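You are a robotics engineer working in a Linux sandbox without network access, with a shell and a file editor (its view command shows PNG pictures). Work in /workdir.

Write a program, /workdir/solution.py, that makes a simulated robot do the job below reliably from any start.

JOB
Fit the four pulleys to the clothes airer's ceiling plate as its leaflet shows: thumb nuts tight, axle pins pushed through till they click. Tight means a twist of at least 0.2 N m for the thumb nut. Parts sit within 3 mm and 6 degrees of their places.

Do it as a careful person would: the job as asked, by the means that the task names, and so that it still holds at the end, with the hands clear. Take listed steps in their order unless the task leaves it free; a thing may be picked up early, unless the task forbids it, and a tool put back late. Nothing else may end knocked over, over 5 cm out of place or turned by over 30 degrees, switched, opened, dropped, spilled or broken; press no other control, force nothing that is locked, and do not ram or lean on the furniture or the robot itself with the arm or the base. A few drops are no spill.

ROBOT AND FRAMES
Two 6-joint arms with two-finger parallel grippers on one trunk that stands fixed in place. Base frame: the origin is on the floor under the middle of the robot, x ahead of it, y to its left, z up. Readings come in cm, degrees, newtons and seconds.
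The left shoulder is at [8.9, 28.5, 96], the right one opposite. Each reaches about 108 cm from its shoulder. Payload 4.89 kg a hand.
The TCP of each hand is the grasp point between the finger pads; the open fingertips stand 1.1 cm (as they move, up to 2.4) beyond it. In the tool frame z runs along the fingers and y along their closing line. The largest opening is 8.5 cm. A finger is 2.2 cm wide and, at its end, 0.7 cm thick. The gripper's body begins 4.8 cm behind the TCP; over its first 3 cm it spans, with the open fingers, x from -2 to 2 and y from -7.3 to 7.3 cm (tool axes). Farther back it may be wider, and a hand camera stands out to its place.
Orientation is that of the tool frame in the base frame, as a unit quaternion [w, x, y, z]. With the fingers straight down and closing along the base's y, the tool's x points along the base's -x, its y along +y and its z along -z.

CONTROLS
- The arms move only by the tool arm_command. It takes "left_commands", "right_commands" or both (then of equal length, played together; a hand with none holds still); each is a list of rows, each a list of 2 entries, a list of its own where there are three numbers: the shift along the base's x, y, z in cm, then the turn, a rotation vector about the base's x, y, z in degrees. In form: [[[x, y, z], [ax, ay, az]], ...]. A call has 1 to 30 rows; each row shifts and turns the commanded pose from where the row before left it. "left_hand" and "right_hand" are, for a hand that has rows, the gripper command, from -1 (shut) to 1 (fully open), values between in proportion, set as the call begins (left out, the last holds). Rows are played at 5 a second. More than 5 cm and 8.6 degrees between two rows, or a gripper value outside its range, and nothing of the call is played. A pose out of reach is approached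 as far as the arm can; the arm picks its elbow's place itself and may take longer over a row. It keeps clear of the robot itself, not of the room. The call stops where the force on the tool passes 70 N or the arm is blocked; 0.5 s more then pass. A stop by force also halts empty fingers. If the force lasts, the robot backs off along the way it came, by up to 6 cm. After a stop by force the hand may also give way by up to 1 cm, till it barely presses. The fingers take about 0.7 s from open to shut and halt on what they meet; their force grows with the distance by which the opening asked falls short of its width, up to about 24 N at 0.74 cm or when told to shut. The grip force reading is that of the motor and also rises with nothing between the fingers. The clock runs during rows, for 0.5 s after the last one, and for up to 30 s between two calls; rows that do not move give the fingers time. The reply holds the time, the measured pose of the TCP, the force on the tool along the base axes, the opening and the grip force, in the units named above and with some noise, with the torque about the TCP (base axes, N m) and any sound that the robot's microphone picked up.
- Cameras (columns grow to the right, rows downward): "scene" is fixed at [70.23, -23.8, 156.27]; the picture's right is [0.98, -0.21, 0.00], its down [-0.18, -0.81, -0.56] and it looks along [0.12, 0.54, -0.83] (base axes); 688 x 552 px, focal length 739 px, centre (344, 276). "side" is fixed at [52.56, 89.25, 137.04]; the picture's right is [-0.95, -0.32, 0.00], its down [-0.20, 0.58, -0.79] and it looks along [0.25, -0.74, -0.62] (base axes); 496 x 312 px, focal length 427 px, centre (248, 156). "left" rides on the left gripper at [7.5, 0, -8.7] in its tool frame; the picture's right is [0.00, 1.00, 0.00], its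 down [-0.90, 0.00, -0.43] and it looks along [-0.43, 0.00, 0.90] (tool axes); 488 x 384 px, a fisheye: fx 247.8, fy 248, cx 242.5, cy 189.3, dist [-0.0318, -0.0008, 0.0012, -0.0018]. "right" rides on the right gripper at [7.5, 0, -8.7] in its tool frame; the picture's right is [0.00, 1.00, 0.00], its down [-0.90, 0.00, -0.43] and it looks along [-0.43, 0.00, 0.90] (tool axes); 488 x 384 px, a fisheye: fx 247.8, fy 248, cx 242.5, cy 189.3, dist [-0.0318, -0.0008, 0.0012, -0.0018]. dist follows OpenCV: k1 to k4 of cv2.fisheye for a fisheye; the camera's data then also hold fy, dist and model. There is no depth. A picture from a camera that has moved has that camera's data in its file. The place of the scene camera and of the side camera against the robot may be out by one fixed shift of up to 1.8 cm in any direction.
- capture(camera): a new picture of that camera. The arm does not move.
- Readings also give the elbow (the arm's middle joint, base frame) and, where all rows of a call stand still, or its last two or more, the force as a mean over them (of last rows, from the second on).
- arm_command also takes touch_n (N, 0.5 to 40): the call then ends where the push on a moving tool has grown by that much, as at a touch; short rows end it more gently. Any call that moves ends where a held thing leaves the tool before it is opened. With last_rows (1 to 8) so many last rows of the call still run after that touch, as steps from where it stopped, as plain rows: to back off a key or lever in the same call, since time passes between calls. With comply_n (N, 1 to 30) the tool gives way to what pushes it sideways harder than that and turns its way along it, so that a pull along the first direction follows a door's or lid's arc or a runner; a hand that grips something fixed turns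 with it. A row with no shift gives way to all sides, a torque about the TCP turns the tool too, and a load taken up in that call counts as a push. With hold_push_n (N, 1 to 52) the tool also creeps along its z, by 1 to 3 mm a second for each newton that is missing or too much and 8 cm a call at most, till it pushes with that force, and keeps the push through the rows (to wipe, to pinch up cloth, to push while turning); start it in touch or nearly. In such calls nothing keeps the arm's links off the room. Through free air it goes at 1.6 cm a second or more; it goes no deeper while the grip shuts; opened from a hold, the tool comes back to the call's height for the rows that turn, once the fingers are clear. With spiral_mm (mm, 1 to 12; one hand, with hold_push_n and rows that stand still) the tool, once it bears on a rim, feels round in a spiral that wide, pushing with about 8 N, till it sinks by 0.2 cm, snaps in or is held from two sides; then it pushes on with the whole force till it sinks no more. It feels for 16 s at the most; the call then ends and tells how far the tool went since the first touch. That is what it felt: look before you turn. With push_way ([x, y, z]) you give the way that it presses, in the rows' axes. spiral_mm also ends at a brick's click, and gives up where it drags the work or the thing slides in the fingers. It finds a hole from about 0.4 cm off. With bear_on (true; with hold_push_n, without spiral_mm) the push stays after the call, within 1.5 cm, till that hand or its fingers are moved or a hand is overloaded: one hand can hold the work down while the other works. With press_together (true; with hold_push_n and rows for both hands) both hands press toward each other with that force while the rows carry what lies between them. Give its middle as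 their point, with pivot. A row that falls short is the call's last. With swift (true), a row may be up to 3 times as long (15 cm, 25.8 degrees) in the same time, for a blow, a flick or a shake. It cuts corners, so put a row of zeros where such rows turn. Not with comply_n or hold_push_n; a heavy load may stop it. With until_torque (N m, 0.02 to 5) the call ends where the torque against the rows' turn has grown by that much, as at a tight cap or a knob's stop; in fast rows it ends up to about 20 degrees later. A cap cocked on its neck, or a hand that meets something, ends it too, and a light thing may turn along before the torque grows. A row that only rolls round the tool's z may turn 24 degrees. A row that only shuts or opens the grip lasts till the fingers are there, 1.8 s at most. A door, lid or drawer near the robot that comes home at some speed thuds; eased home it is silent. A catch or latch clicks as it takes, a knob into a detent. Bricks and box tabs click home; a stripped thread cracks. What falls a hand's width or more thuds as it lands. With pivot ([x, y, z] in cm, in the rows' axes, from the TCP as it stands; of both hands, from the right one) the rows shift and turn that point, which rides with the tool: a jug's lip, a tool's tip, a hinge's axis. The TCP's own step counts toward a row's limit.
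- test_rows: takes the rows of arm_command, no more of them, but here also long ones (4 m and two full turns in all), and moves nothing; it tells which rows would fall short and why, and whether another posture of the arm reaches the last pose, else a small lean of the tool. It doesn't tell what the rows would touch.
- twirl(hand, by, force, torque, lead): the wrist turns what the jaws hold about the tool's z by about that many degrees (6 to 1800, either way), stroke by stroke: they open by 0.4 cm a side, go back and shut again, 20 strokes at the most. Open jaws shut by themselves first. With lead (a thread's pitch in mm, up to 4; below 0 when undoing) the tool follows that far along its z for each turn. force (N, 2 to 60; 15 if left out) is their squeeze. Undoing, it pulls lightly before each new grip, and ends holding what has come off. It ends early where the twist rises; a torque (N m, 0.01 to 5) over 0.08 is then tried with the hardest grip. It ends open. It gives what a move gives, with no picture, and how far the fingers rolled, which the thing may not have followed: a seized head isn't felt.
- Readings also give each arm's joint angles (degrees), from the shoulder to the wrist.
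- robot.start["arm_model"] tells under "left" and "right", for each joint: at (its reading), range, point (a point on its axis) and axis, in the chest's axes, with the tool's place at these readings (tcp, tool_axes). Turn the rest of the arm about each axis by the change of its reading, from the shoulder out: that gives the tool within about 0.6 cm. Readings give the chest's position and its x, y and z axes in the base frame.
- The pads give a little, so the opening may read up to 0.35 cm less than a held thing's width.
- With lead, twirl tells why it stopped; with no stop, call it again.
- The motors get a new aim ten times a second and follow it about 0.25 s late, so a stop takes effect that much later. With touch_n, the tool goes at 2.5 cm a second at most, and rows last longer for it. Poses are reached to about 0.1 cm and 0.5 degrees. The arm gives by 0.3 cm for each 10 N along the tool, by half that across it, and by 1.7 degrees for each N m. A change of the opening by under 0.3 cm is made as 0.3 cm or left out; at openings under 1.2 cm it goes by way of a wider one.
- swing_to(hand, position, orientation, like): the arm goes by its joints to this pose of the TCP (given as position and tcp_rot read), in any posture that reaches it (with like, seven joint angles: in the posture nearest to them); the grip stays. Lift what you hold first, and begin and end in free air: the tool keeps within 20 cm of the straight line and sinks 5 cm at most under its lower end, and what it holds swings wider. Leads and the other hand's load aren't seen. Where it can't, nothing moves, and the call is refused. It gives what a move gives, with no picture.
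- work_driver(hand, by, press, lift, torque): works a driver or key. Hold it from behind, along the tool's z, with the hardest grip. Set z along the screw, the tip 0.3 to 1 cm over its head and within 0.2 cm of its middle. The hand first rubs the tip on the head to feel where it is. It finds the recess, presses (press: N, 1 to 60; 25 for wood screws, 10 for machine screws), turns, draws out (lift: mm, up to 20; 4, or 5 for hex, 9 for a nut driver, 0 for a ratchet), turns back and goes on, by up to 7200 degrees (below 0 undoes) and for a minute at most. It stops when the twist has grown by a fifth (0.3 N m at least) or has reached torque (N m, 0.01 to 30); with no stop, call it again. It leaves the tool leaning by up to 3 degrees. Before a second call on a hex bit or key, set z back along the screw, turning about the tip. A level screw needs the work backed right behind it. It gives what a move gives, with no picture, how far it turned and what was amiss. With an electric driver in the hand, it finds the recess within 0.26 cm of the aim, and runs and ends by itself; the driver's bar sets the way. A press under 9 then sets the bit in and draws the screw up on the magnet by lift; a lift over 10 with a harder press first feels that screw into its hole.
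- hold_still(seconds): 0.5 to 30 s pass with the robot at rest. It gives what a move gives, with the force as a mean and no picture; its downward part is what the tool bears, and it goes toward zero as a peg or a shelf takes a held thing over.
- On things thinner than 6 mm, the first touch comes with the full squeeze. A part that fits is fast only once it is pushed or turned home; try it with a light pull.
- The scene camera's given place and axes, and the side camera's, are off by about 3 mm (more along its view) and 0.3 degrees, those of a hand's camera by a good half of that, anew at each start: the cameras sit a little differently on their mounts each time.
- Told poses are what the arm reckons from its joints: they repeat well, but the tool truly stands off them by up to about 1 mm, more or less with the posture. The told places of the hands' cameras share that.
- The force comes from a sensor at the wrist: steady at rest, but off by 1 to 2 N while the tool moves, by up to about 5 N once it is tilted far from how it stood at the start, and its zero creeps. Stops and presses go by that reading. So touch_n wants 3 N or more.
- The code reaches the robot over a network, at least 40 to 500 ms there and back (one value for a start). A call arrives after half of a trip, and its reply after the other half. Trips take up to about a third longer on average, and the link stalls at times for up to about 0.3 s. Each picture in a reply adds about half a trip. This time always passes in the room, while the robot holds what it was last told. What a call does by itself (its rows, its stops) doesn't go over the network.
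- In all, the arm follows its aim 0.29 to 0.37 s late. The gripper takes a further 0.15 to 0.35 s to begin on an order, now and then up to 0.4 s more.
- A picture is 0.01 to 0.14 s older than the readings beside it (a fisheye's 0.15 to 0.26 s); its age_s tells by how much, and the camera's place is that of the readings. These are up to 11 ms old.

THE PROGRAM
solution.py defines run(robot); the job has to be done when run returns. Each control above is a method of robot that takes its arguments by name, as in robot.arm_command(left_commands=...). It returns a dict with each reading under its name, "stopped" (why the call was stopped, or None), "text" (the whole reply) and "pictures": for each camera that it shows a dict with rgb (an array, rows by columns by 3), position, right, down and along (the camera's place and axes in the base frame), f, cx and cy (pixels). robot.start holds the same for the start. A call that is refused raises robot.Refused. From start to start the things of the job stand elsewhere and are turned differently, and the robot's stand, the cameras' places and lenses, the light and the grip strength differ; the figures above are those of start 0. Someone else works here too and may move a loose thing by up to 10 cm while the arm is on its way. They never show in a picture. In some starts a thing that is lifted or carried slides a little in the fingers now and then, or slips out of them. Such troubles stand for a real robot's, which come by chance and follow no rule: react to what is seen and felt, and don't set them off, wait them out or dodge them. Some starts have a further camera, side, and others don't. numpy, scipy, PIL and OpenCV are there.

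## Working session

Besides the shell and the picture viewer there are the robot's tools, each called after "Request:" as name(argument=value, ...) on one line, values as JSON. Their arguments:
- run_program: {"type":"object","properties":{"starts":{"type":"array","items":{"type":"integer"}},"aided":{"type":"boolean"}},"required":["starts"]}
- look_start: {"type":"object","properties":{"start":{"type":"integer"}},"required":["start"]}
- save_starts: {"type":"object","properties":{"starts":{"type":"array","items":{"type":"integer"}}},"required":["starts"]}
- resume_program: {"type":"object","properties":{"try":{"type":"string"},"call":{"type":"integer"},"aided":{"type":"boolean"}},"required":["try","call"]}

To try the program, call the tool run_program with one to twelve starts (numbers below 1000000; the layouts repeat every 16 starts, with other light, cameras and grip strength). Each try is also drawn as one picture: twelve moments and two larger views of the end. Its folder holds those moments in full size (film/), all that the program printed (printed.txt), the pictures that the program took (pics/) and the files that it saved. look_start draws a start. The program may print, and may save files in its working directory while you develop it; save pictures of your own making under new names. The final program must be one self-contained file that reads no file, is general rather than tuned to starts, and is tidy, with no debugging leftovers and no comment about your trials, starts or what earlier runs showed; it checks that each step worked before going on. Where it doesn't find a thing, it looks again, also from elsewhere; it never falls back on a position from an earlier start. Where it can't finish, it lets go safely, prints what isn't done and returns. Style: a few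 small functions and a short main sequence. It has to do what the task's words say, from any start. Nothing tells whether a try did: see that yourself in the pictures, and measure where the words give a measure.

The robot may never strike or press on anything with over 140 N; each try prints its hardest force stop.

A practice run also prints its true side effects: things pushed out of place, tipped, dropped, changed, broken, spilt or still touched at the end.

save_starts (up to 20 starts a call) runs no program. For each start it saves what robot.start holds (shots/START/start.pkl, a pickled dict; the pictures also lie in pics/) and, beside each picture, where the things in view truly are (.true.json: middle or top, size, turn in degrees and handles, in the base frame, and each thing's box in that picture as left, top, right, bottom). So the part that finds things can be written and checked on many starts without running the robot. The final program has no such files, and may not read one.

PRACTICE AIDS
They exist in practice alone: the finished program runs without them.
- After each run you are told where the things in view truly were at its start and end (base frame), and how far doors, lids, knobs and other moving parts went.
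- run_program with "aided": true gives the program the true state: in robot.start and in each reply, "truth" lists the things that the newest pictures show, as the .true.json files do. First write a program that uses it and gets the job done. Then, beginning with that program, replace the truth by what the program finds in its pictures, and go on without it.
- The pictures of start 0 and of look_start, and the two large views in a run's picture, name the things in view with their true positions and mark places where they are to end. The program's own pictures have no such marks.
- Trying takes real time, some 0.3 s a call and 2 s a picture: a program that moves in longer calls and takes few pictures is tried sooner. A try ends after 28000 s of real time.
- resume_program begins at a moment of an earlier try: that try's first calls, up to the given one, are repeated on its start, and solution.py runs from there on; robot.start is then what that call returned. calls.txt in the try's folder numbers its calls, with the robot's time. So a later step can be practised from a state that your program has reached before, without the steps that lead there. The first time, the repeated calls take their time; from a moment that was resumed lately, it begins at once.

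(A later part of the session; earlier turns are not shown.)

Request:
run_program(starts=[304,309,315,310,321,322,323,324,327,328,332,336], aided=true)

```text
start 304: the program ran to its end; ended at 389 s after 236 calls; force stops 0; side effects: none; picture: runs/021_start304/film.png
truly, at the start (base frame, cm): ceiling plate middle [78.5, 26.3, 72.9], turned -86.0 degrees; pulley yoke middle [93.1, 42.5, 73.7], turned -67.0 degrees; pulley wheel middle [69.9, 47.8, 74.4], turned -92.0 degrees; pulley yoke middle [94.8, 31.6, 73.7], turned -120.0 degrees; pulley wheel middle [74.9, 47.6, 74.4], turned -92.0 degrees; pulley yoke middle [93.7, 24.6, 73.7], turned -96.0 degrees; pulley wheel middle [79.9, 47.4, 74.4], turned -92.0 degrees; pulley yoke middle [97.0, 17.8, 73.7], turned -110.0 degrees; pulley wheel middle [84.9, 47.3, 74.4], turned -92.0 degrees; thumb nut middle [88.0, 10.5, 72.7], turned 164.0 degrees; axle pin middle [65.4, 37.0, 73.5], turned -88.0 degrees; thumb nut middle [102.0, 10.6, 72.7], turned -117.0 degrees; axle pin middle [65.5, 32.0, 73.5], turned -88.0 degrees; thumb nut middle [69.7, 6.0, 72.7], turned -36.0 degrees; axle pin middle [65.7, 27.0, 73.5], turned -88.0 degrees; thumb nut middle [75.6, 6.5, 72.7], turned 133.0 degrees
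truly, at the end (base frame, cm): ceiling plate middle [78.6, 26.4, 72.9], turned -86.0 degrees; pulley yoke middle [93.1, 42.5, 73.7], turned -67.0 degrees; pulley wheel middle [69.9, 47.8, 74.4], turned -92.0 degrees; pulley yoke middle [94.8, 31.6, 73.7], turned -120.0 degrees; pulley wheel middle [75.9, 29.8, 74.9], turned -86.0 degrees; pulley yoke middle [78.4, 30.0, 74.1], turned -86.0 degrees; pulley wheel middle [79.9, 47.4, 74.4], turned -92.0 degrees; pulley yoke middle [97.0, 17.8, 73.7], turned -110.0 degrees; pulley wheel middle [84.9, 47.3, 74.4], turned -92.0 degrees; thumb nut middle [80.6, 30.1, 73.4], turned 173.0 degrees; axle pin middle [65.4, 37.1, 73.5], turned -88.0 degrees; thumb nut middle [102.0, 10.6, 72.7], turned -117.0 degrees; axle pin middle [65.6, 32.1, 73.5], turned -88.0 degrees; thumb nut middle [69.7, 6.0, 72.7], turned -36.0 degrees; axle pin middle [75.5, 29.8, 75.0], turned -85.0 degrees; thumb nut middle [75.6, 6.5, 72.7], turned 133.0 degrees
END 389.4

start 309: the program ran to its end; ended at 521 s after 283 calls; force stops 0; side effects: none; picture: runs/021_start309/film.png
truly, at the start (base frame, cm): ceiling plate middle [81.1, 11.6, 72.9], turned 92.0 degrees; pulley yoke middle [96.4, 28.0, 73.7], turned -108.0 degrees; pulley wheel middle [72.7, 40.9, 74.4], turned -95.0 degrees; pulley yoke middle [82.1, 32.5, 73.7], turned -100.0 degrees; pulley wheel middle [77.6, 40.4, 74.4], turned -95.0 degrees; pulley yoke middle [93.5, 12.8, 73.7], turned -104.0 degrees; pulley wheel middle [82.6, 40.0, 74.4], turned -95.0 degrees; pulley yoke middle [92.7, 7.2, 73.7], turned -87.0 degrees; pulley wheel middle [87.6, 39.5, 74.4], turned -95.0 degrees; thumb nut middle [67.7, -2.0, 72.7], turned -20.0 degrees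; axle pin middle [69.5, 31.9, 73.5], turned -93.0 degrees; thumb nut middle [68.4, 8.8, 72.7], turned -176.0 degrees; axle pin middle [69.2, 26.9, 73.5], turned -93.0 degrees; thumb nut middle [104.6, -3.9, 72.7], turned -136.0 degrees; axle pin middle [68.9, 21.9, 73.5], turned -93.0 degrees; thumb nut middle [98.5, -2.6, 72.7], turned 134.0 degrees
truly, at the end (base frame, cm): ceiling plate middle [80.6, 11.6, 72.9], turned 93.0 degrees; pulley yoke middle [96.4, 28.0, 73.7], turned -108.0 degrees; pulley wheel middle [72.7, 40.9, 74.4], turned -95.0 degrees; pulley yoke middle [79.9, 22.3, 74.1], turned 93.0 degrees; pulley wheel middle [77.6, 40.4, 74.4], turned -95.0 degrees; pulley yoke middle [93.5, 12.8, 73.7], turned -104.0 degrees; pulley wheel middle [82.4, 22.5, 74.9], turned -87.0 degrees; pulley yoke middle [92.7, 7.2, 73.7], turned -87.0 degrees; pulley wheel middle [87.6, 39.5, 74.4], turned -95.0 degrees; thumb nut middle [67.7, -2.0, 72.7], turned -20.0 degrees; axle pin middle [69.5, 31.8, 73.5], turned -93.0 degrees; thumb nut middle [77.7, 22.3, 73.4], turned -158.0 degrees; axle pin middle [69.2, 26.8, 73.5], turned -93.0 degrees; thumb nut middle [104.6, -3.9, 72.7], turned -136.0 degrees; axle pin middle [82.8, 22.5, 75.0], turned 92.0 degrees; thumb nut middle [98.5, -2.6, 72.7], turned 134.0 degrees
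While trying to fit axle pin 1: the part slipped out of the fingers (injected).
END 521.3

start 315: the program ran to its end; ended at 645 s after 354 calls; force stops 0; side effects: none; picture: runs/021_start315/film.png
truly, at the start (base frame, cm): ceiling plate middle [77.2, 27.1, 72.9], turned -88.0 degrees; pulley yoke middle [88.5, 42.9, 73.7], turned -70.0 degrees; pulley wheel middle [62.6, 51.5, 74.4], turned -100.0 degrees; pulley yoke middle [87.5, 31.5, 73.7], turned -90.0 degrees; pulley wheel middle [67.5, 50.7, 74.4], turned -100.0 degrees; pulley yoke middle [87.9, 24.2, 73.7], turned -84.0 degrees; pulley wheel middle [72.4, 49.8, 74.4], turned -100.0 degrees; pulley yoke middle [87.4, 11.2, 73.7], turned -89.0 degrees; pulley wheel middle [77.4, 49.0, 74.4], turned -100.0 degrees; thumb nut middle [69.0, 5.7, 72.7], turned 100.0 degrees; axle pin middle [65.3, 32.5, 73.5], turned -94.0 degrees; thumb nut middle [64.1, 11.5, 72.7], turned 5.0 degrees; axle pin middle [64.9, 27.6, 73.5], turned -94.0 degrees; thumb nut middle [60.5, 6.3, 72.7], turned -22.0 degrees; axle pin middle [64.5, 22.6, 73.5], turned -94.0 degrees; thumb nut middle [88.7, 5.1, 72.7], turned 81.0 degrees
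truly, at the end (base frame, cm): ceiling plate middle [77.4, 27.2, 72.9], turned -89.0 degrees; pulley yoke middle [88.5, 42.9, 73.7], turned -70.0 degrees; pulley wheel middle [62.6, 51.5, 74.4], turned -100.0 degrees; pulley yoke middle [77.3, 38.0, 74.1], turned -89.0 degrees; pulley wheel middle [67.5, 50.7, 74.4], turned -100.0 degrees; pulley yoke middle [87.9, 24.2, 73.7], turned -84.0 degrees; pulley wheel middle [72.4, 49.8, 74.4], turned -100.0 degrees; pulley yoke middle [87.4, 11.2, 73.7], turned -89.0 degrees; pulley wheel middle [74.7, 37.9, 74.9], turned -88.0 degrees; thumb nut middle [69.0, 5.7, 72.7], turned 100.0 degrees; axle pin middle [74.3, 37.9, 75.0], turned -89.0 degrees; thumb nut middle [79.4, 38.1, 73.4], turned 19.0 degrees; axle pin middle [64.9, 27.6, 73.5], turned -94.0 degrees; thumb nut middle [60.5, 6.3, 72.7], turned -22.0 degrees; axle pin middle [64.5, 22.6, 73.5], turned -94.0 degrees; thumb nut middle [88.7, 5.1, 72.7], turned 81.0 degrees
While trying to set yoke 1: the yoke did not go down into its place.
While trying to set wheel 1: the part slipped out of the fingers (injected).
END 645.0

start 310: the program ran to its end; ended at 580 s after 361 calls; force stops 0; side effects: none; picture: runs/021_start310/film.png
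truly, at the start (base frame, cm): ceiling plate middle [81.4, 28.4, 72.9], turned -94.0 degrees; pulley yoke middle [93.4, 43.3, 73.7], turned -77.0 degrees; pulley wheel middle [70.1, 52.1, 74.4], turned -92.0 degrees; pulley yoke middle [92.1, 31.1, 73.7], turned -94.0 degrees; pulley wheel middle [75.1, 51.9, 74.4], turned -92.0 degrees; pulley yoke middle [93.0, 23.9, 73.7], turned -90.0 degrees; pulley wheel middle [80.1, 51.8, 74.4], turned -92.0 degrees; pulley yoke middle [92.1, 14.9, 73.7], turned -96.0 degrees; pulley wheel middle [85.1, 51.6, 74.4], turned -92.0 degrees; thumb nut middle [85.0, 6.6, 72.7], turned 27.0 degrees; axle pin middle [68.0, 24.2, 73.5], turned -97.0 degrees; thumb nut middle [66.7, 38.5, 72.7], turned 84.0 degrees; axle pin middle [67.3, 19.2, 73.5], turned -97.0 degrees; thumb nut middle [77.9, 8.5, 72.7], turned 28.0 degrees; axle pin middle [66.7, 14.3, 73.5], turned -97.0 degrees; thumb nut middle [64.0, 2.6, 72.7], turned -80.0 degrees
truly, at the end (base frame, cm): ceiling plate middle [83.0, 28.8, 72.9], turned -99.0 degrees; pulley yoke middle [94.4, 43.3, 73.7], turned -80.0 degrees; pulley wheel middle [70.1, 52.1, 74.4], turned -92.0 degrees; pulley yoke middle [92.2, 31.0, 73.7], turned -95.0 degrees; pulley wheel middle [75.1, 51.9, 74.4], turned -92.0 degrees; pulley yoke middle [82.6, 25.3, 74.1], turned -99.0 degrees; pulley wheel middle [80.1, 25.6, 74.9], turned -99.0 degrees; pulley yoke middle [92.1, 14.9, 73.7], turned -96.0 degrees; pulley wheel middle [85.1, 51.6, 74.4], turned -92.0 degrees; thumb nut middle [85.0, 6.6, 72.7], turned 27.0 degrees; axle pin middle [79.7, 25.7, 75.0], turned -99.0 degrees; thumb nut middle [66.7, 38.5, 72.7], turned 84.0 degrees; axle pin middle [67.3, 19.3, 73.5], turned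 -97.0 degrees; thumb nut middle [84.7, 24.9, 73.4], turned 28.0 degrees; axle pin middle [66.7, 14.3, 73.5], turned -97.0 degrees; thumb nut middle [64.0, 2.6, 72.7], turned -80.0 degrees
While trying to fit axle pin 1: the axle pin is missing from its place.
While trying to fit axle pin 1: the part slipped out of the fingers (injected).
END 579.9

start 321: the program ran to its end; ended at 696 s after 413 calls; force stops 0; side effects: none; picture: runs/021_start321/film.png
truly, at the start (base frame, cm): ceiling plate middle [81.7, 18.0, 72.9], turned -95.0 degrees; pulley yoke middle [90.7, 39.2, 73.7], turned -125.0 degrees; pulley wheel middle [67.2, 46.5, 74.4], turned -89.0 degrees; pulley yoke middle [93.0, 26.1, 73.7], turned -90.0 degrees; pulley wheel middle [72.2, 46.6, 74.4], turned -89.0 degrees; pulley yoke middle [92.8, 18.5, 73.7], turned -102.0 degrees; pulley wheel middle [77.2, 46.7, 74.4], turned -89.0 degrees; pulley yoke middle [92.6, 10.5, 73.7], turned -92.0 degrees; pulley wheel middle [82.2, 46.8, 74.4], turned -89.0 degrees; thumb nut middle [93.2, 4.1, 72.7], turned 123.0 degrees; axle pin middle [71.2, 36.1, 73.5], turned -87.0 degrees; thumb nut middle [70.8, 0.4, 72.7], turned -91.0 degrees; axle pin middle [71.5, 31.1, 73.5], turned -87.0 degrees; thumb nut middle [62.8, 19.3, 72.7], turned -38.0 degrees; axle pin middle [71.7, 26.1, 73.5], turned -87.0 degrees; thumb nut middle [64.5, 7.8, 72.7], turned 122.0 degrees
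truly, at the end (base frame, cm): ceiling plate middle [83.6, 18.3, 72.9], turned -102.0 degrees; pulley yoke middle [90.7, 39.2, 73.7], turned -125.0 degrees; pulley wheel middle [67.2, 46.5, 74.4], turned -89.0 degrees; pulley yoke middle [94.0, 25.4, 73.7], turned -101.0 degrees; pulley wheel middle [72.2, 46.6, 74.4], turned -89.0 degrees; pulley yoke middle [92.8, 18.5, 73.7], turned -102.0 degrees; pulley wheel middle [80.7, 15.3, 74.9], turned 79.0 degrees; pulley yoke middle [83.2, 14.8, 74.1], turned -102.0 degrees; pulley wheel middle [82.2, 46.8, 74.4], turned -89.0 degrees; thumb nut middle [85.2, 14.4, 73.4], turned 104.0 degrees; axle pin middle [71.2, 36.1, 73.5], turned -87.0 degrees; thumb nut middle [70.8, 0.4, 72.7], turned -91.0 degrees; axle pin middle [71.5, 31.1, 73.5], turned -87.0 degrees; thumb nut middle [62.8, 19.3, 72.7], turned -38.0 degrees; axle pin middle [71.7, 26.1, 73.5], turned -87.0 degrees; thumb nut middle [64.5, 7.8, 72.7], turned 122.0 degrees
While trying to set wheel 1: the part slipped out of the fingers (injected).
While trying to fit axle pin 1: the axle pin is missing from its place.
While trying to fit axle pin 1: the part slipped out of the fingers (injected).
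END 696.4

start 322: the program ran to its end; ended at 1669 s after 785 calls; force stops 0; side effects: none; picture: runs/021_start322/film.png
truly, at the start (base frame, cm): ceiling plate middle [82.5, 18.5, 72.9], turned -89.0 degrees; pulley yoke middle [95.8, 26.5, 73.7], turned -99.0 degrees; pulley wheel middle [70.7, 38.9, 74.4], turned -83.0 degrees; pulley yoke middle [93.9, 19.7, 73.7], turned -77.0 degrees; pulley wheel middle [75.7, 39.6, 74.4], turned -83.0 degrees; pulley yoke middle [94.9, 12.6, 73.7], turned -86.0 degrees; pulley wheel middle [80.7, 40.2, 74.4], turned -83.0 degrees; pulley yoke middle [97.4, 4.6, 73.7], turned -81.0 degrees; pulley wheel middle [85.6, 40.9, 74.4], turned -83.0 degrees; thumb nut middle [72.3, -0.2, 72.7], turned 32.0 degrees; axle pin middle [68.1, 25.0, 73.5], turned -90.0 degrees; thumb nut middle [62.0, 13.3, 72.7], turned -133.0 degrees; axle pin middle [68.1, 20.0, 73.5], turned -90.0 degrees; thumb nut middle [96.4, -2.3, 72.7], turned 19.0 degrees; axle pin middle [68.1, 15.0, 73.5], turned -90.0 degrees; thumb nut middle [74.4, 16.8, 72.7], turned -71.0 degrees
truly, at the end (base frame, cm): ceiling plate middle [82.6, 18.5, 72.9], turned -89.0 degrees; pulley yoke middle [82.8, 29.4, 74.1], turned -89.0 degrees; pulley wheel middle [70.7, 38.9, 74.4], turned -83.0 degrees; pulley yoke middle [93.9, 19.7, 73.7], turned -77.0 degrees; pulley wheel middle [75.7, 39.6, 74.4], turned -83.0 degrees; pulley yoke middle [94.9, 12.6, 73.7], turned -86.0 degrees; pulley wheel middle [90.4, 33.5, 72.7], turned -122.0 degrees; pulley yoke middle [97.4, 4.6, 73.7], turned -81.0 degrees; pulley wheel middle [85.6, 40.9, 74.4], turned -83.0 degrees; thumb nut middle [72.3, -0.2, 72.7], turned 32.0 degrees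; axle pin middle [68.1, 25.0, 73.5], turned -90.0 degrees; thumb nut middle [62.0, 13.3, 72.7], turned -133.0 degrees; axle pin middle [68.1, 20.0, 73.5], turned -90.0 degrees; thumb nut middle [96.4, -2.3, 72.7], turned 19.0 degrees; axle pin middle [68.1, 15.0, 73.5], turned -90.0 degrees; thumb nut middle [84.8, 29.4, 73.4], turned -77.0 degrees
While trying to set wheel 1: the part slipped out of the fingers (injected).
While trying to set wheel 1: the wheel does not come to lie as it should.
While trying to set wheel 1: the wheel does not come to lie as it should.
While trying to set wheel 1: the wheel does not come to lie as it should.
While trying to set wheel 1: the wheel does not come to lie as it should.
Not done: set wheel 1, fit axle pin 1
END 1668.5

start 323: the program ran to its end; ended at 475 s after 283 calls; force stops 0; side effects: none; picture: runs/021_start323/film.png
truly, at the start (base frame, cm): ceiling plate middle [86.3, 17.5, 72.9], turned -90.0 degrees; pulley yoke middle [98.2, 30.1, 73.7], turned -98.0 degrees; pulley wheel middle [83.4, 38.2, 74.4], turned -89.0 degrees; pulley yoke middle [96.1, 21.2, 73.7], turned -77.0 degrees; pulley wheel middle [88.4, 38.3, 74.4], turned -89.0 degrees; pulley yoke middle [98.8, 15.6, 73.7], turned -89.0 degrees; pulley wheel middle [93.4, 38.3, 74.4], turned -89.0 degrees; pulley yoke middle [97.0, 2.0, 73.7], turned -101.0 degrees; pulley wheel middle [98.4, 38.4, 74.4], turned -89.0 degrees; thumb nut middle [79.4, -2.6, 72.7], turned -119.0 degrees; axle pin middle [74.8, 27.6, 73.5], turned -82.0 degrees; thumb nut middle [77.6, 5.2, 72.7], turned -53.0 degrees; axle pin middle [75.5, 22.6, 73.5], turned -82.0 degrees; thumb nut middle [70.6, -1.3, 72.7], turned -2.0 degrees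; axle pin middle [76.2, 17.6, 73.5], turned -82.0 degrees; thumb nut middle [68.6, 7.0, 72.7], turned 124.0 degrees
truly, at the end (base frame, cm): ceiling plate middle [86.2, 17.5, 72.9], turned -90.0 degrees; pulley yoke middle [98.2, 30.1, 73.7], turned -98.0 degrees; pulley wheel middle [83.8, 6.8, 74.9], turned -90.0 degrees; pulley yoke middle [96.1, 21.2, 73.7], turned -77.0 degrees; pulley wheel middle [88.4, 38.3, 74.4], turned -89.0 degrees; pulley yoke middle [98.8, 15.6, 73.7], turned -89.0 degrees; pulley wheel middle [93.4, 38.3, 74.4], turned -89.0 degrees; pulley yoke middle [86.3, 6.7, 74.1], turned -90.0 degrees; pulley wheel middle [98.4, 38.4, 74.4], turned -89.0 degrees; thumb nut middle [79.4, -2.6, 72.7], turned -119.0 degrees; axle pin middle [74.8, 27.5, 73.5], turned -82.0 degrees; thumb nut middle [88.5, 6.7, 73.4], turned -40.0 degrees; axle pin middle [75.5, 22.6, 73.5], turned -82.0 degrees; thumb nut middle [70.6, -1.3, 72.7], turned -2.0 degrees; axle pin middle [76.2, 17.6, 73.5], turned -82.0 degrees; thumb nut middle [68.6, 7.0, 72.7], turned 124.0 degrees
While trying to set yoke 1: the fingers missed the yoke.
END 474.6

start 324: the program ran to its end; ended at 677 s after 400 calls; force stops 0; side effects: none; picture: runs/021_start324/film.png
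truly, at the start (base frame, cm): ceiling plate middle [80.0, 17.7, 72.9], turned -86.0 degrees; pulley yoke middle [92.1, 35.0, 73.7], turned -81.0 degrees; pulley wheel middle [68.7, 41.0, 74.4], turned -96.0 degrees; pulley yoke middle [90.8, 20.7, 73.7], turned -85.0 degrees; pulley wheel middle [73.6, 40.4, 74.4], turned -96.0 degrees; pulley yoke middle [93.6, 14.6, 73.7], turned -89.0 degrees; pulley wheel middle [78.6, 39.9, 74.4], turned -96.0 degrees; pulley yoke middle [91.6, 3.4, 73.7], turned -70.0 degrees; pulley wheel middle [83.6, 39.3, 74.4], turned -96.0 degrees; thumb nut middle [70.4, -3.7, 72.7], turned -116.0 degrees; axle pin middle [69.5, 32.2, 73.5], turned -104.0 degrees; thumb nut middle [62.4, 4.4, 72.7], turned 4.0 degrees; axle pin middle [68.3, 27.4, 73.5], turned -104.0 degrees; thumb nut middle [68.5, 3.5, 72.7], turned -130.0 degrees; axle pin middle [67.1, 22.5, 73.5], turned -104.0 degrees; thumb nut middle [81.1, -1.9, 72.7], turned -104.0 degrees
truly, at the end (base frame, cm): ceiling plate middle [80.0, 17.7, 72.9], turned -86.0 degrees; pulley yoke middle [92.1, 35.0, 73.7], turned -81.0 degrees; pulley wheel middle [68.7, 41.0, 74.4], turned -96.0 degrees; pulley yoke middle [90.8, 20.7, 73.7], turned -85.0 degrees; pulley wheel middle [73.6, 40.4, 74.4], turned -96.0 degrees; pulley yoke middle [93.6, 14.6, 73.7], turned -89.0 degrees; pulley wheel middle [78.6, 39.9, 74.4], turned -96.0 degrees; pulley yoke middle [80.9, 6.9, 74.1], turned -86.0 degrees; pulley wheel middle [78.3, 6.7, 74.9], turned -86.0 degrees; thumb nut middle [70.4, -3.7, 72.7], turned -116.0 degrees; axle pin middle [69.6, 32.3, 73.5], turned -104.0 degrees; thumb nut middle [62.4, 4.4, 72.7], turned 4.0 degrees; axle pin middle [68.4, 27.4, 73.5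], turned -104.0 degrees; thumb nut middle [68.5, 3.5, 72.7], turned -130.0 degrees; axle pin middle [67.1, 22.5, 73.5], turned -104.0 degrees; thumb nut middle [83.0, 7.1, 73.4], turned -87.0 degrees
While trying to set yoke 1: the yoke did not go down into its place.
While trying to fit axle pin 1: the part slipped out of the fingers (injected).
END 676.6

start 327: the program ran to its end; ended at 391 s after 225 calls; force stops 0; side effects: none; picture: runs/021_start327/film.png
truly, at the start (base frame, cm): ceiling plate middle [79.5, 29.3, 72.9], turned -84.0 degrees; pulley yoke middle [88.0, 49.7, 73.7], turned -63.0 degrees; pulley wheel middle [65.1, 49.8, 74.4], turned -91.0 degrees; pulley yoke middle [92.2, 41.5, 73.7], turned -101.0 degrees; pulley wheel middle [70.1, 49.8, 74.4], turned -91.0 degrees; pulley yoke middle [92.7, 34.1, 73.7], turned -113.0 degrees; pulley wheel middle [75.1, 49.7, 74.4], turned -91.0 degrees; pulley yoke middle [91.6, 24.2, 73.7], turned -76.0 degrees; pulley wheel middle [80.1, 49.6, 74.4], turned -91.0 degrees; thumb nut middle [69.6, 17.1, 72.7], turned 144.0 degrees; axle pin middle [68.1, 42.6, 73.5], turned -89.0 degrees; thumb nut middle [78.6, 10.4, 72.7], turned -97.0 degrees; axle pin middle [68.2, 37.6, 73.5], turned -89.0 degrees; thumb nut middle [91.2, 12.5, 72.7], turned -157.0 degrees; axle pin middle [68.3, 32.6, 73.5], turned -89.0 degrees; thumb nut middle [89.8, 18.4, 72.7], turned -12.0 degrees
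truly, at the end (base frame, cm): ceiling plate middle [79.9, 29.4, 72.9], turned -86.0 degrees; pulley yoke middle [79.2, 40.2, 74.1], turned -86.0 degrees; pulley wheel middle [65.1, 49.8, 74.4], turned -91.0 degrees; pulley yoke middle [92.2, 41.5, 73.7], turned -101.0 degrees; pulley wheel middle [70.1, 49.8, 74.4], turned -91.0 degrees; pulley yoke middle [92.7, 34.1, 73.7], turned -113.0 degrees; pulley wheel middle [76.7, 40.1, 74.9], turned -86.0 degrees; pulley yoke middle [91.6, 24.2, 73.7], turned -76.0 degrees; pulley wheel middle [80.1, 49.6, 74.4], turned -91.0 degrees; thumb nut middle [69.6, 17.1, 72.7], turned 144.0 degrees; axle pin middle [68.1, 42.6, 73.5], turned -89.0 degrees; thumb nut middle [78.6, 10.4, 72.7], turned -97.0 degrees; axle pin middle [76.3, 40.0, 75.0], turned -85.0 degrees; thumb nut middle [91.2, 12.5, 72.7], turned -157.0 degrees; axle pin middle [68.3, 32.6, 73.5], turned -89.0 degrees; thumb nut middle [81.4, 40.4, 73.4], turned -6.0 degrees
END 391.3

start 328: the program ran to its end; ended at 596 s after 363 calls; force stops 0; side effects: none; picture: runs/021_start328/film.png
truly, at the start (base frame, cm): ceiling plate middle [76.5, 19.3, 72.9], turned -89.0 degrees; pulley yoke middle [87.2, 29.8, 73.7], turned -55.0 degrees; pulley wheel middle [68.8, 41.0, 74.4], turned -89.0 degrees; pulley yoke middle [87.0, 19.5, 73.7], turned -73.0 degrees; pulley wheel middle [73.8, 41.1, 74.4], turned -89.0 degrees; pulley yoke middle [89.2, 12.8, 73.7], turned -81.0 degrees; pulley wheel middle [78.8, 41.2, 74.4], turned -89.0 degrees; pulley yoke middle [86.3, 6.0, 73.7], turned -86.0 degrees; pulley wheel middle [83.8, 41.3, 74.4], turned -89.0 degrees; thumb nut middle [56.8, 23.9, 72.7], turned -86.0 degrees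; axle pin middle [60.5, 18.1, 73.5], turned -89.0 degrees; thumb nut middle [68.4, -0.3, 72.7], turned 168.0 degrees; axle pin middle [60.6, 13.1, 73.5], turned -89.0 degrees; thumb nut middle [63.9, 23.9, 72.7], turned 136.0 degrees; axle pin middle [60.6, 8.1, 73.5], turned -89.0 degrees; thumb nut middle [74.8, -2.0, 72.7], turned -152.0 degrees
truly, at the end (base frame, cm): ceiling plate middle [76.7, 19.2, 72.9], turned -90.0 degrees; pulley yoke middle [76.9, 30.1, 74.1], turned -90.0 degrees; pulley wheel middle [68.8, 41.0, 74.4], turned -89.0 degrees; pulley yoke middle [90.3, 27.7, 73.7], turned -82.0 degrees; pulley wheel middle [74.3, 30.1, 74.9], turned -90.0 degrees; pulley yoke middle [89.2, 12.8, 73.7], turned -81.0 degrees; pulley wheel middle [78.8, 41.2, 74.4], turned -89.0 degrees; pulley yoke middle [86.3, 6.0, 73.7], turned -86.0 degrees; pulley wheel middle [83.8, 41.3, 74.4], turned -89.0 degrees; thumb nut middle [56.8, 23.9, 72.7], turned -86.0 degrees; axle pin middle [57.4, 21.6, 72.7], turned -90.0 degrees; thumb nut middle [68.4, -0.3, 72.7], turned 168.0 degrees; axle pin middle [73.9, 30.1, 75.0], turned -90.0 degrees; thumb nut middle [79.0, 30.0, 73.4], turned 140.0 degrees; axle pin middle [60.7, 8.1, 73.5], turned -89.0 degrees; thumb nut middle [74.8, -2.0, 72.7], turned -152.0 degrees
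While trying to set wheel 1: the part slipped out of the fingers (injected).
While trying to fit axle pin 1: the part slipped out of the fingers (injected).
END 596.0

start 332: the program ran to its end; ended at 682 s after 406 calls; force stops 0; side effects: none; picture: runs/021_start332/film.png
truly, at the start (base frame, cm): ceiling plate middle [75.1, 21.3, 72.9], turned -87.0 degrees; pulley yoke middle [91.0, 34.7, 73.7], turned -84.0 degrees; pulley wheel middle [65.9, 42.8, 74.4], turned -79.0 degrees; pulley yoke middle [90.8, 27.2, 73.7], turned -70.0 degrees; pulley wheel middle [70.8, 43.7, 74.4], turned -79.0 degrees; pulley yoke middle [88.7, 19.3, 73.7], turned -77.0 degrees; pulley wheel middle [75.8, 44.7, 74.4], turned -79.0 degrees; pulley yoke middle [91.5, 9.5, 73.7], turned -92.0 degrees; pulley wheel middle [80.7, 45.6, 74.4], turned -79.0 degrees; thumb nut middle [61.6, 12.5, 72.7], turned 170.0 degrees; axle pin middle [63.0, 35.2, 73.5], turned -89.0 degrees; thumb nut middle [85.7, 1.0, 72.7], turned 47.0 degrees; axle pin middle [63.1, 30.2, 73.5], turned -89.0 degrees; thumb nut middle [63.7, 7.1, 72.7], turned 166.0 degrees; axle pin middle [63.1, 25.2, 73.5], turned -89.0 degrees; thumb nut middle [74.9, -2.6, 72.7], turned 180.0 degrees
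truly, at the end (base frame, cm): ceiling plate middle [77.0, 21.8, 72.9], turned -94.0 degrees; pulley yoke middle [91.0, 34.7, 73.7], turned -84.0 degrees; pulley wheel middle [65.9, 42.8, 74.4], turned -79.0 degrees; pulley yoke middle [90.8, 27.2, 73.7], turned -70.0 degrees; pulley wheel middle [74.4, 18.4, 74.9], turned -94.0 degrees; pulley yoke middle [76.9, 18.2, 74.1], turned -94.0 degrees; pulley wheel middle [75.8, 44.7, 74.4], turned -79.0 degrees; pulley yoke middle [91.5, 9.5, 73.7], turned -92.0 degrees; pulley wheel middle [80.7, 45.6, 74.4], turned -79.0 degrees; thumb nut middle [79.1, 18.1, 73.4], turned 176.0 degrees; axle pin middle [63.0, 35.2, 73.5], turned -89.0 degrees; thumb nut middle [85.7, 1.0, 72.7], turned 47.0 degrees; axle pin middle [63.1, 30.2, 73.5], turned -89.0 degrees; thumb nut middle [63.7, 7.1, 72.7], turned 166.0 degrees; axle pin middle [63.1, 25.2, 73.5], turned -89.0 degrees; thumb nut middle [74.9, -2.6, 72.7], turned 180.0 degrees
While trying to fit axle pin 1: the axle pin is missing from its place.
While trying to fit axle pin 1: the part slipped out of the fingers (injected).
END 682.3

start 336: the program ran to its end; ended at 403 s after 250 calls; force stops 0; side effects: none; picture: runs/021_start336/film.png
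truly, at the start (base frame, cm): ceiling plate middle [78.5, 26.3, 72.9], turned -86.0 degrees; pulley yoke middle [93.1, 42.5, 73.7], turned -67.0 degrees; pulley wheel middle [69.9, 47.8, 74.4], turned -92.0 degrees; pulley yoke middle [94.8, 31.6, 73.7], turned -120.0 degrees; pulley wheel middle [74.9, 47.6, 74.4], turned -92.0 degrees; pulley yoke middle [93.7, 24.6, 73.7], turned -96.0 degrees; pulley wheel middle [79.9, 47.4, 74.4], turned -92.0 degrees; pulley yoke middle [97.0, 17.8, 73.7], turned -110.0 degrees; pulley wheel middle [84.9, 47.3, 74.4], turned -92.0 degrees; thumb nut middle [88.0, 10.5, 72.7], turned 164.0 degrees; axle pin middle [65.4, 37.0, 73.5], turned -88.0 degrees; thumb nut middle [102.0, 10.6, 72.7], turned -117.0 degrees; axle pin middle [65.5, 32.0, 73.5], turned -88.0 degrees; thumb nut middle [69.7, 6.0, 72.7], turned -36.0 degrees; axle pin middle [65.7, 27.0, 73.5], turned -88.0 degrees; thumb nut middle [75.6, 6.5, 72.7], turned 133.0 degrees
truly, at the end (base frame, cm): ceiling plate middle [78.6, 26.4, 72.9], turned -86.0 degrees; pulley yoke middle [93.1, 42.5, 73.7], turned -67.0 degrees; pulley wheel middle [69.9, 47.8, 74.4], turned -92.0 degrees; pulley yoke middle [94.8, 31.6, 73.7], turned -120.0 degrees; pulley wheel middle [76.1, 29.9, 74.9], turned -86.0 degrees; pulley yoke middle [78.6, 30.1, 74.1], turned -86.0 degrees; pulley wheel middle [79.9, 47.4, 74.4], turned -92.0 degrees; pulley yoke middle [97.0, 17.8, 73.7], turned -110.0 degrees; pulley wheel middle [84.9, 47.3, 74.4], turned -92.0 degrees; thumb nut middle [80.7, 30.2, 73.4], turned 170.0 degrees; axle pin middle [65.4, 37.0, 73.5], turned -88.0 degrees; thumb nut middle [102.0, 10.6, 72.7], turned -117.0 degrees; axle pin middle [65.6, 32.0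, 73.5], turned -88.0 degrees; thumb nut middle [69.7, 6.0, 72.7], turned -36.0 degrees; axle pin middle [75.7, 29.9, 75.0], turned -86.0 degrees; thumb nut middle [75.6, 6.5, 72.7], turned 133.0 degrees
END 403.3
```

```bash
cd /workdir/runs; grep -h "TORQUE" 021_*/log.txt | cut -c14-150 | sort -k2,2 -k3,3n -s | grep -v twirl; grep -A8 "TORQUE fast" 021_start304/log.txt | cut -c1-400;  grep -A8 "TORQUE fast" 021_start336/log.txt | cut -c1-400; grep -h keys 021_start304/log.txt; for s in 304 309 315 310 321 336; do grep "TRUE placed thumb\|TRUE run down\|TRUE twisted" 021_start$s/log.txt | sed 's/.*yaw//; s/tilt.*//' | tr -d '\n'; echo; done
```

```text
 TORQUE fast 21.6 [ 0.02 -0.02  0.13  0.06  0.07]
 TORQUE fast 22.1 [ 0.02 -0.01  0.13  0.08  0.04]
 TORQUE fast 22.7 [ 0.01  0.    0.1   0.05 -0.01]
 TORQUE fast 22.8 [0.03 0.01 0.18 0.12 0.09]
 TORQUE fast 23.0 [ 0.01 -0.01  0.17  0.09  0.06]
 TORQUE fast 24.7 [0.   0.01 0.17 0.1  0.05]
 TORQUE fast 25.7 [ 0.   -0.07  0.06 -0.03 -0.05]
 TORQUE fast 25.8 [ 0.01 -0.01  0.17  0.05  0.02]
 TORQUE fast 31.4 [ 0.01  0.01  0.06  0.01 -0.02]
 TORQUE fast 31.8 [0.02 0.1  0.38 0.26 0.16]
 TORQUE fast 42.6 [ 0.    0.03 -0.01  0.   -0.03]
 TORQUE fast 43.2 [ 0.   -0.02  0.39  0.18  0.08]
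 TORQUE plain 21.3 [0.04 0.04 1.   0.1  0.29 0.05 0.07]
 TORQUE plain 21.7 [ 0.   -0.02  1.    0.1   0.14  0.1   0.04]
 TORQUE plain 22.7 [ 0.   -0.04  0.   -0.07  0.13  0.09  0.08]
 TORQUE plain 22.8 [ 0.01 -0.03  0.   -0.11  0.12  0.11  0.09]
 TORQUE plain 23.3 [0.01 0.06 1.   0.25 0.25 0.14 0.11]
 TORQUE plain 24.6 [0.01 0.04 1.   0.22 0.17 0.08 0.08]
 TORQUE plain 25.9 [-0.01  0.02  1.    0.06  0.15  0.13  0.12]
 TORQUE plain 26.0 [ 0.    0.01  0.   -0.08  0.13  0.14  0.  ]
 TORQUE plain 31.6 [ 0.01 -0.01  0.   -0.16  0.31  0.14  0.13]
 TORQUE plain 32.2 [ 0.01 -0.02  0.   -0.12  0.29  0.18  0.13]
 TORQUE plain 42.6 [-0.02 -0.02  0.   -0.25  0.13  0.04  0.03]
 TORQUE plain 43.0 [ 0.01  0.01  0.   -0.08  0.44  0.21  0.16]
 TORQUE steps 22.1 [0.01 0.01 0.03 0.09 0.22 0.25 0.23 0.19 0.12 0.1 ]
 TORQUE steps 22.2 [0.02 0.02 0.04 0.22 0.27 0.26 0.24 0.17 0.11 0.07]
 TORQUE steps 22.8 [ 0.01 -0.04  0.07  0.14  0.26  0.25  0.22  0.18  0.09  0.07]
 TORQUE steps 23.1 [ 0.   -0.02  0.12  0.09  0.14  0.3   0.27  0.24  0.15  0.09]
 TORQUE steps 23.3 [ 0.01 -0.01  0.3   0.25  0.2   0.17  0.15  0.11  0.06  0.04]
 TORQUE steps 24.8 [ 0.01  0.06  0.27  0.19  0.18  0.13  0.09  0.02  0.   -0.01]
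 TORQUE steps 25.6 [ 0.   -0.03 -0.01  0.11  0.21  0.23  0.2   0.15  0.11  0.08]
 TORQUE steps 25.8 [-0.01 -0.04  0.1   0.07  0.19  0.3   0.29  0.22  0.2   0.11]
 TORQUE steps 31.2 [ 0.02 -0.03  0.04  0.11  0.27  0.35  0.15  0.24  0.14  0.04]
 TORQUE steps 31.4 [0.01 0.1  0.29 0.24 0.15 0.15 0.11 0.24 0.14 0.09]
 TORQUE steps 42.3 [ 0.   -0.01  0.19  0.08  0.18  0.41  0.5   0.48  0.23  0.18]
 TORQUE steps 42.8 [-0.02 -0.01  0.3   0.34  0.27  0.25  0.17  0.11  0.05  0.02]
  245.1 # 147 TORQUE fast 21.6 [ 0.02 -0.02  0.13  0.06  0.07]
  247.9 # 150    TRUE twisted thumb nut [-0.18 -0.07 -0.6 ] yaw 173.00 tilt 0 [72.7, 74.1]
  252.9 # 153   pinch [80.61 30.09 75.34] [-1.5 -1.3  1.2] 2.6
  253.8 # 154       time: 267.4  
  253.8 # 154       fingers rolled: 8.0  
  253.8 # 154       strokes: 2  
  253.8 # 154       stopped: the twist at the wrist rose to the torque asked for  
  253.8 # 154 TORQUE twirl 0.0 [ 0.01 -0.01]
  269.8 # 157    TRUE twisted thumb nut [-0.08 -0.07 -0.6 ] yaw 173.00 tilt 0 [72.7, 74.1]
  250.7 # 152 TORQUE fast 23.0 [ 0.01 -0.01  0.17  0.09  0.06]
  253.5 # 155    TRUE twisted thumb nut [-0.04 -0.16 -0.49] yaw 170.00 tilt 0 [72.7, 74.1]
  258.6 # 158   pinch [80.61 30.24 75.25] [-1.  -0.2  1.5] 2.59
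  259.5 # 159       time: 273.7  
  259.5 # 159       fingers rolled: 0.0  
  259.5 # 159       strokes: 2  
  259.5 # 159       stopped: the twist at the wrist rose to the torque asked for  
  259.5 # 159 TORQUE twirl 0.0 [0.02 0.  ]
  276.1 # 162    TRUE twisted thumb nut [-0.04 -0.16 -0.49] yaw 170.00 tilt 0 [72.7, 74.1]
  214.9 # 120 keys ['stopped', 'text', 'time', 'left_position', 'left_tcp_rot', 'left_ft_force', 'left_mean force', 'left_ft_torq ['left_grasp_force', 'left_joint angles', 'left_elbow', "left joints allow a turn about the tool's z of", 'che
 -171.00  176.00  174.00  173.00  173.00  173.00 
 -143.00  -143.00  -157.00  -158.00  -158.00  -158.00 
 38.00  33.00  21.00  20.00  20.00  20.00 
 53.00  51.00  34.00  34.00  33.00  33.00 
 137.00  132.00  125.00  119.00  111.00  111.00 
 -172.00  176.00  172.00  171.00  170.00  170.00 
```

```bash
cd /workdir/runs && for s in 321 332; do echo == $s; sed -n '/STEP fit axle pin 1/,/SETBACK/p' 021_start$s/log.txt | cut -c1-150 | head -60; done
```

```text
== 321
  396.8 # 231 STEP fit axle pin 1
  398.6 # 233 plate [81.78 18.14 72.36] -4.73 1.00
  406.7 # 237 hold [0.01 0.01 0.03] [-0.6  0.   0.2]
  411.6 # 241   hold [-0.03 -0.02  0.01] [-0.9  0.6 36.8]
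  415.2 # 243 plate [81.77 18.29 72.36] -4.74 0.93
  419.7 # 246   spot axle pin [70.65 21.12 73.46] 4.01 1.53
  423.8 # 248 take axle pin [70.35 21.1  75.29] 4.01 [ 0. -0.  0.] [-0.04 -0.01  0.02] [ 0.6 -0.5  0.2]
  425.5 # 249   width 1.36 1.37
  425.5 # 250    TRUE gripped axle pin [0.02 4.95 0.04] yaw -1.01 tilt 90 [72.8, 74.2]
  426.8 # 251 carry 0 0 0 0 0
  428.7 # 253 held axle pin [-0.04  0.    0.  ] 0.72
  428.7 # 253    TRUE held axle pin [-4.15 10.73  1.35] yaw 7.53 tilt 90 [72.8, 74.2]
  428.7 # 253 INJECT aim error [-0.01 -0.11 -0.17]
  432.0 # 256   pin 3.08 [0. 0. 0.] [-3.08 -0.08 -0.13]
  433.1 # 257   pin 2.90 [-0.63 -0.86  0.1 ] [-2.9  -0.18 -0.18]
  434.2 # 258   pin 2.69 [-0.06 -0.51 -0.2 ] [-2.69 -0.17 -0.12]
  435.3 # 259   pin 2.57 [-5.27 -0.54  2.2 ] [-2.57 -0.17 -0.1 ]
  436.4 # 260   pin 2.52 [-9.71 -0.3   1.7 ] [-2.52 -0.17 -0.06]
  437.5 # 261   pin 2.29 [-10.98   2.9    0.7 ] [-2.29 -0.04 -0.06]
  438.6 # 262   pin 2.10 [-13.23   4.62   1.  ] [-2.1   0.03 -0.05]
  442.8 # 266   pin 3.09 [0. 0. 0.] [-3.09 -0.14  0.02]
  443.9 # 267   pin 2.87 [-0.58 -0.25  0.3 ] [-2.87 -0.15 -0.01]
  445.0 # 268   pin 2.66 [-0.21  0.08  0.3 ] [-2.66 -0.15  0.01]
  446.1 # 269   pin 2.34 [-0.24  0.48  0.6 ] [-2.34 -0.15  0.05]
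  447.1 # 270   pin 2.29 [-6.01 -0.1   2.4 ] [-2.29 -0.19  0.01]
  448.2 # 271   pin 2.25 [-11.49   0.65   1.5 ] [-2.25 -0.16  0.05]
  449.3 # 272   pin 1.99 [-11.99   3.02   1.2 ] [-1.99 -0.04  0.05]
  450.6 # 273   pin 1.73 [-12.26   5.1    1.3 ] [-1.73  0.07  0.04]
  451.9 # 274   pin 1.48 [-10.26   3.97  -0.9 ] [-1.48  0.15  0.08]
  453.2 # 275   pin 1.24 [-11.21   4.49  -0.7 ] [-1.24  0.25  0.1 ]
  454.5 # 276   pin 0.99 [-11.44   4.87  -0.2 ] [-0.99  0.35  0.11]
  457.9 # 280    TRUE inserted axle pin [-8.05 10.55 -1.42] yaw 7.74 tilt 90 [72.8, 74.2]
  461.7 # 282 plate [84.02 18.38 72.36] -13.23 0.86
  466.8 # 285   squeeze 4.53 0.5 [-0.3 -0.8  1.3]
  468.1 # 286   squeeze 4.05 0.3 [-0.7 -0.3  2.3]
  474.1 # 287   squeeze 1.68 42.8 [ 5.6 -4.   8.7]
  475.4 # 288   squeeze 1.68 42.3 [ 5.9 -4.   8.7]
  479.0 # 291    TRUE clicked axle pin [-11.13   8.29  -1.42] yaw 16.23 tilt 90 [72.8, 74.2]
  479.0 # 291 SETBACK fit axle pin 1 the axle pin is missing from its place
  479.0 # 291 STEP fit axle pin 1
  496.0 # 301 search axle pin [80.62 15.48 74.92] 8 3 0.84 [77.61 15.25 72.73] [-0.03 -0.73  0.68]
  511.4 # 307 search axle pin [77.61 15.25 72.73] 2.50 3 0.81 [77.51 15.22 72.81] [-0.1  -0.39  0.92]
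  511.4 # 307 move left [76.19 14.96 72.95] [-0.1  -0.39  0.92] to [74.19 14.96 72.69] [0. 0. 1.] 31.77 [ 3.06 -4.94  0.  ]
  522.5 # 310 take axle pin [75.89 15.   74.81] 11.56 [-2.97 -0.61  0.  ] [-0.   -0.05 -0.03] [-0.1 -0.3  0.3]
  524.2 # 311   width 1.40 1.37
  524.2 # 312    TRUE gripped axle pin [-3.65 11.8   0.95] yaw -8.25 tilt 90 [72.8, 74.2]
  525.5 # 313 carry 4 4 2 1 0
  527.1 # 314 INJECT drop axle pin [77.01 15.38 78.18]
  531.1 # 317 SETBACK fit axle pin 1 the part slipped out of the fingers (injected)
  531.1 # 317 STEP fit axle pin 1
  543.2 # 325 search axle pin [77.03 15.33 81.18] 8 3 0.79 [77.09 15.32 72.77] [-0.09  0.08  0.99]
  557.1 # 331 search axle pin [77.09 15.32 72.77] 2.50 3 0.81 [77.12 15.31 72.76] [-0.08  0.05  1.  ]
  557.1 # 331 move left [75.81 15.03 72.87] [-0.08  0.05  1.  ] to [73.81 15.03 72.67] [0. 0. 1.] 31.77 [ 2.35 -3.79  0.  ]
  569.0 # 335 take axle pin [75.54 14.87 74.72] 12.30 [ 2.81  0.61 -0.  ] [-0.04 -0.01 -0.04] [ 0.2 -0.3 -0.2]
  570.7 # 336   width 1.36 1.37
  570.7 # 337    TRUE gripped axle pin [-3.02 11.74 -0.08] yaw -9.52 tilt 90 [72.8, 74.2]
  572.1 # 338 carry 2 2 1 0
  589.7 # 349 search axle pin [74.96 15.73 72.67] 8 3 0.89 [74.84 15.94 72.78] [-0.06 -0.85  0.52]
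  603.8 # 355 search axle pin [74.84 15.94 72.78] 2.50 3 0.89 [74.85 15.98 72.76] [-0.05 -0.72  0.7 ]
  611.2 # 357 plate [83.63 18.42 72.36] -11.53 1.00
== 332
  375.0 # 235 STEP fit axle pin 1
  377.1 # 237 plate [75.12 21.28 72.36] 3.08 1.00
  387.0 # 242 hold [-0.02  0.02  0.13] [0.  0.4 0.9]
  392.1 # 246   hold [0.01 0.04 0.1 ] [-1.2 -1.1 38.2]
  395.8 # 248 plate [75.2  21.24 72.36] 3.08 0.93
  400.4 # 251   spot axle pin [61.81 20.16 73.46] 1.30 1.60
  407.2 # 255 take axle pin [61.51 20.15 75.29] 1.30 [ 0. -0.  0.] [ 0.05 -0.05  0.04] [ 0.  -0.2  0.4]
  409.0 # 256   width 1.35 1.37
  409.0 # 257    TRUE gripped axle pin [0.03 5.07 0.04] yaw -0.30 tilt 90 [72.8, 74.2]
  410.6 # 258 carry 0 0 0 0 0
  412.4 # 260 held axle pin [ 0.03 -0.02  0.  ] 0.53
  412.4 # 260    TRUE held axle pin [-5.31  8.58  0.44] yaw -2.13 tilt 90 [72.8, 74.2]
  412.4 # 260 INJECT aim error [-0.    0.02 -0.2 ]
  416.2 # 263   pin 3.14 [0. 0. 0.] [-3.14 -0.05 -0.26]
  417.4 # 264   pin 2.87 [ 0.27 -0.62 -0.6 ] [-2.87 -0.03 -0.25]
  418.5 # 265   pin 2.83 [-4.5   0.14  0.8 ] [-2.83 -0.04 -0.27]
  419.7 # 266   pin 2.74 [-11.42   1.72   1.4 ] [-2.74  0.   -0.27]
  420.9 # 267   pin 2.51 [-10.99   2.29   0.2 ] [-2.51  0.09 -0.28]
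  422.1 # 268   pin 2.30 [-12.03   3.55  -0.1 ] [-2.3   0.17 -0.31]
  423.5 # 269   pin 1.94 [-9.21  2.    0.2 ] [-1.94  0.23 -0.25]
  424.6 # 270   pin 1.73 [-9.94  3.34 -0.2 ] [-1.73  0.32 -0.23]
  425.8 # 271   pin 1.53 [-11.02   3.7    0.  ] [-1.53  0.37 -0.24]
  427.2 # 272   pin 1.33 [-10.92   3.69  -1.1 ] [-1.33  0.5  -0.27]
  428.6 # 273   pin 1.11 [-11.08   2.5   -0.7 ] [-1.11  0.58 -0.32]
  432.8 # 277    TRUE inserted axle pin [-9.24  8.2  -1.42] yaw -2.08 tilt 90 [72.8, 74.2]
  436.8 # 279 plate [77.28 21.71 72.36] -4.92 0.96
  442.2 # 282   squeeze 4.55 0.1 [-0.8 -0.1  0.2]
  443.6 # 283   squeeze 4.08 0.1 [-0.5 -0.1  0.4]
  445.6 # 284   squeeze 1.69 24.3 [ 6.4 -2.9  8.1]
  447.0 # 285   squeeze 1.69 25.1 [ 6.  -2.8  8.5]
  450.9 # 288    TRUE clicked axle pin [-11.8    5.86  -1.42] yaw 5.92 tilt 90 [72.8, 74.2]
  450.9 # 288 SETBACK fit axle pin 1 the axle pin is missing from its place
  450.9 # 288 STEP fit axle pin 1
  468.8 # 298 search axle pin [74.33 18.35 74.92] 8 3 0.82 [71.33 18.47 72.73] [-0.04 -0.68  0.73]
  485.3 # 304 search axle pin [71.33 18.47 72.73] 2.50 3 0.76 [71.31 18.46 72.68] [-0.03 -0.    1.  ]
  485.3 # 304 move left [69.99 18.18 72.72] [-0.03 -0.    1.  ] to [67.99 14.18 72.65] [0. 0. 1.] -49.92 [-1.32 -1.11  0.  ]
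  499.3 # 309 take axle pin [69.7  18.12 74.56] 12.48 [-0.11 -0.02  0.  ] [ 0.04  0.   -0.03] [-0.7 -1.1  0.5]
  501.1 # 310   width 1.35 1.37
  501.1 # 311    TRUE gripped axle pin [-6.6   8.34  0.64] yaw -11.48 tilt 90 [72.8, 74.2]
  502.7 # 312 carry 4 4 4 3 3 2 0 0 0
  504.6 # 313 INJECT drop axle pin [70.84 17.13 78.05]
  508.7 # 316 SETBACK fit axle pin 1 the part slipped out of the fingers (injected)
  508.7 # 316 STEP fit axle pin 1
  521.1 # 324 search axle pin [70.83 17.1  81.09] 8 3 0.79 [71.12 17.04 72.7 ] [-0.05  0.17  0.98]
  536.1 # 330 search axle pin [71.12 17.04 72.7 ] 2.50 3 0.80 [71.13 17.06 72.7 ] [-0.06  0.21  0.98]
  536.1 # 330 move left [69.8  17.21 72.78] [-0.06  0.21  0.98] to [69.8  21.21 72.65] [0. 0. 1.] 85.08 [ 3.21 -0.28  0.  ]
  548.1 # 333 take axle pin [69.53 17.53 74.85] -5.96 [-7.82  0.82  0.  ] [-0.01 -0.07 -0.02] [ 0.4 -0.4  0. ]
  549.7 # 334   width 1.35 1.37
  549.7 # 335    TRUE gripped axle pin [-8.94  7.14  1.28] yaw 7.40 tilt 90 [72.8, 74.2]
  551.3 # 336 carry 4 4 4 4 4 3 3 2 0 0 0 0 0 0
  573.3 # 347 search axle pin [69.92 22.56 72.65] 8 3 0.75 [69.89 22.63 72.87] [ 0.06 -0.19  0.98]
  588.0 # 353 search axle pin [69.89 22.63 72.87] 2.50 3 0.74 [69.9  22.62 72.75] [ 0.02 -0.2   0.98]
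  595.8 # 355 plate [76.94 21.78 72.36] -3.78 1.00
  603.1 # 358 hold [ 0.05 -0.    0.11] [-0.6  0.3  1.4]
  608.2 # 362   hold [ 0.02 -0.03  0.09] [-2.6 -0.6 38.4]
  611.7 # 364 plate [76.99 21.72 72.36] -3.87 0.93
  618.6 # 367   spot axle pin [69.76 21.24 72.65] 85.03 1.88
  623.1 # 369 take axle pin [69.74 20.94 74.48] 85.03 [ 0. -0.  0.] [ 0.01 -0.01  0.  ] [-0.4 -0.1  0.6]
  624.9 # 370   width 1.35 1.37
  624.9 # 371    TRUE gripped axle pin [2.   6.95 0.85] yaw -84.03 tilt 90 [72.8, 74.2]
```

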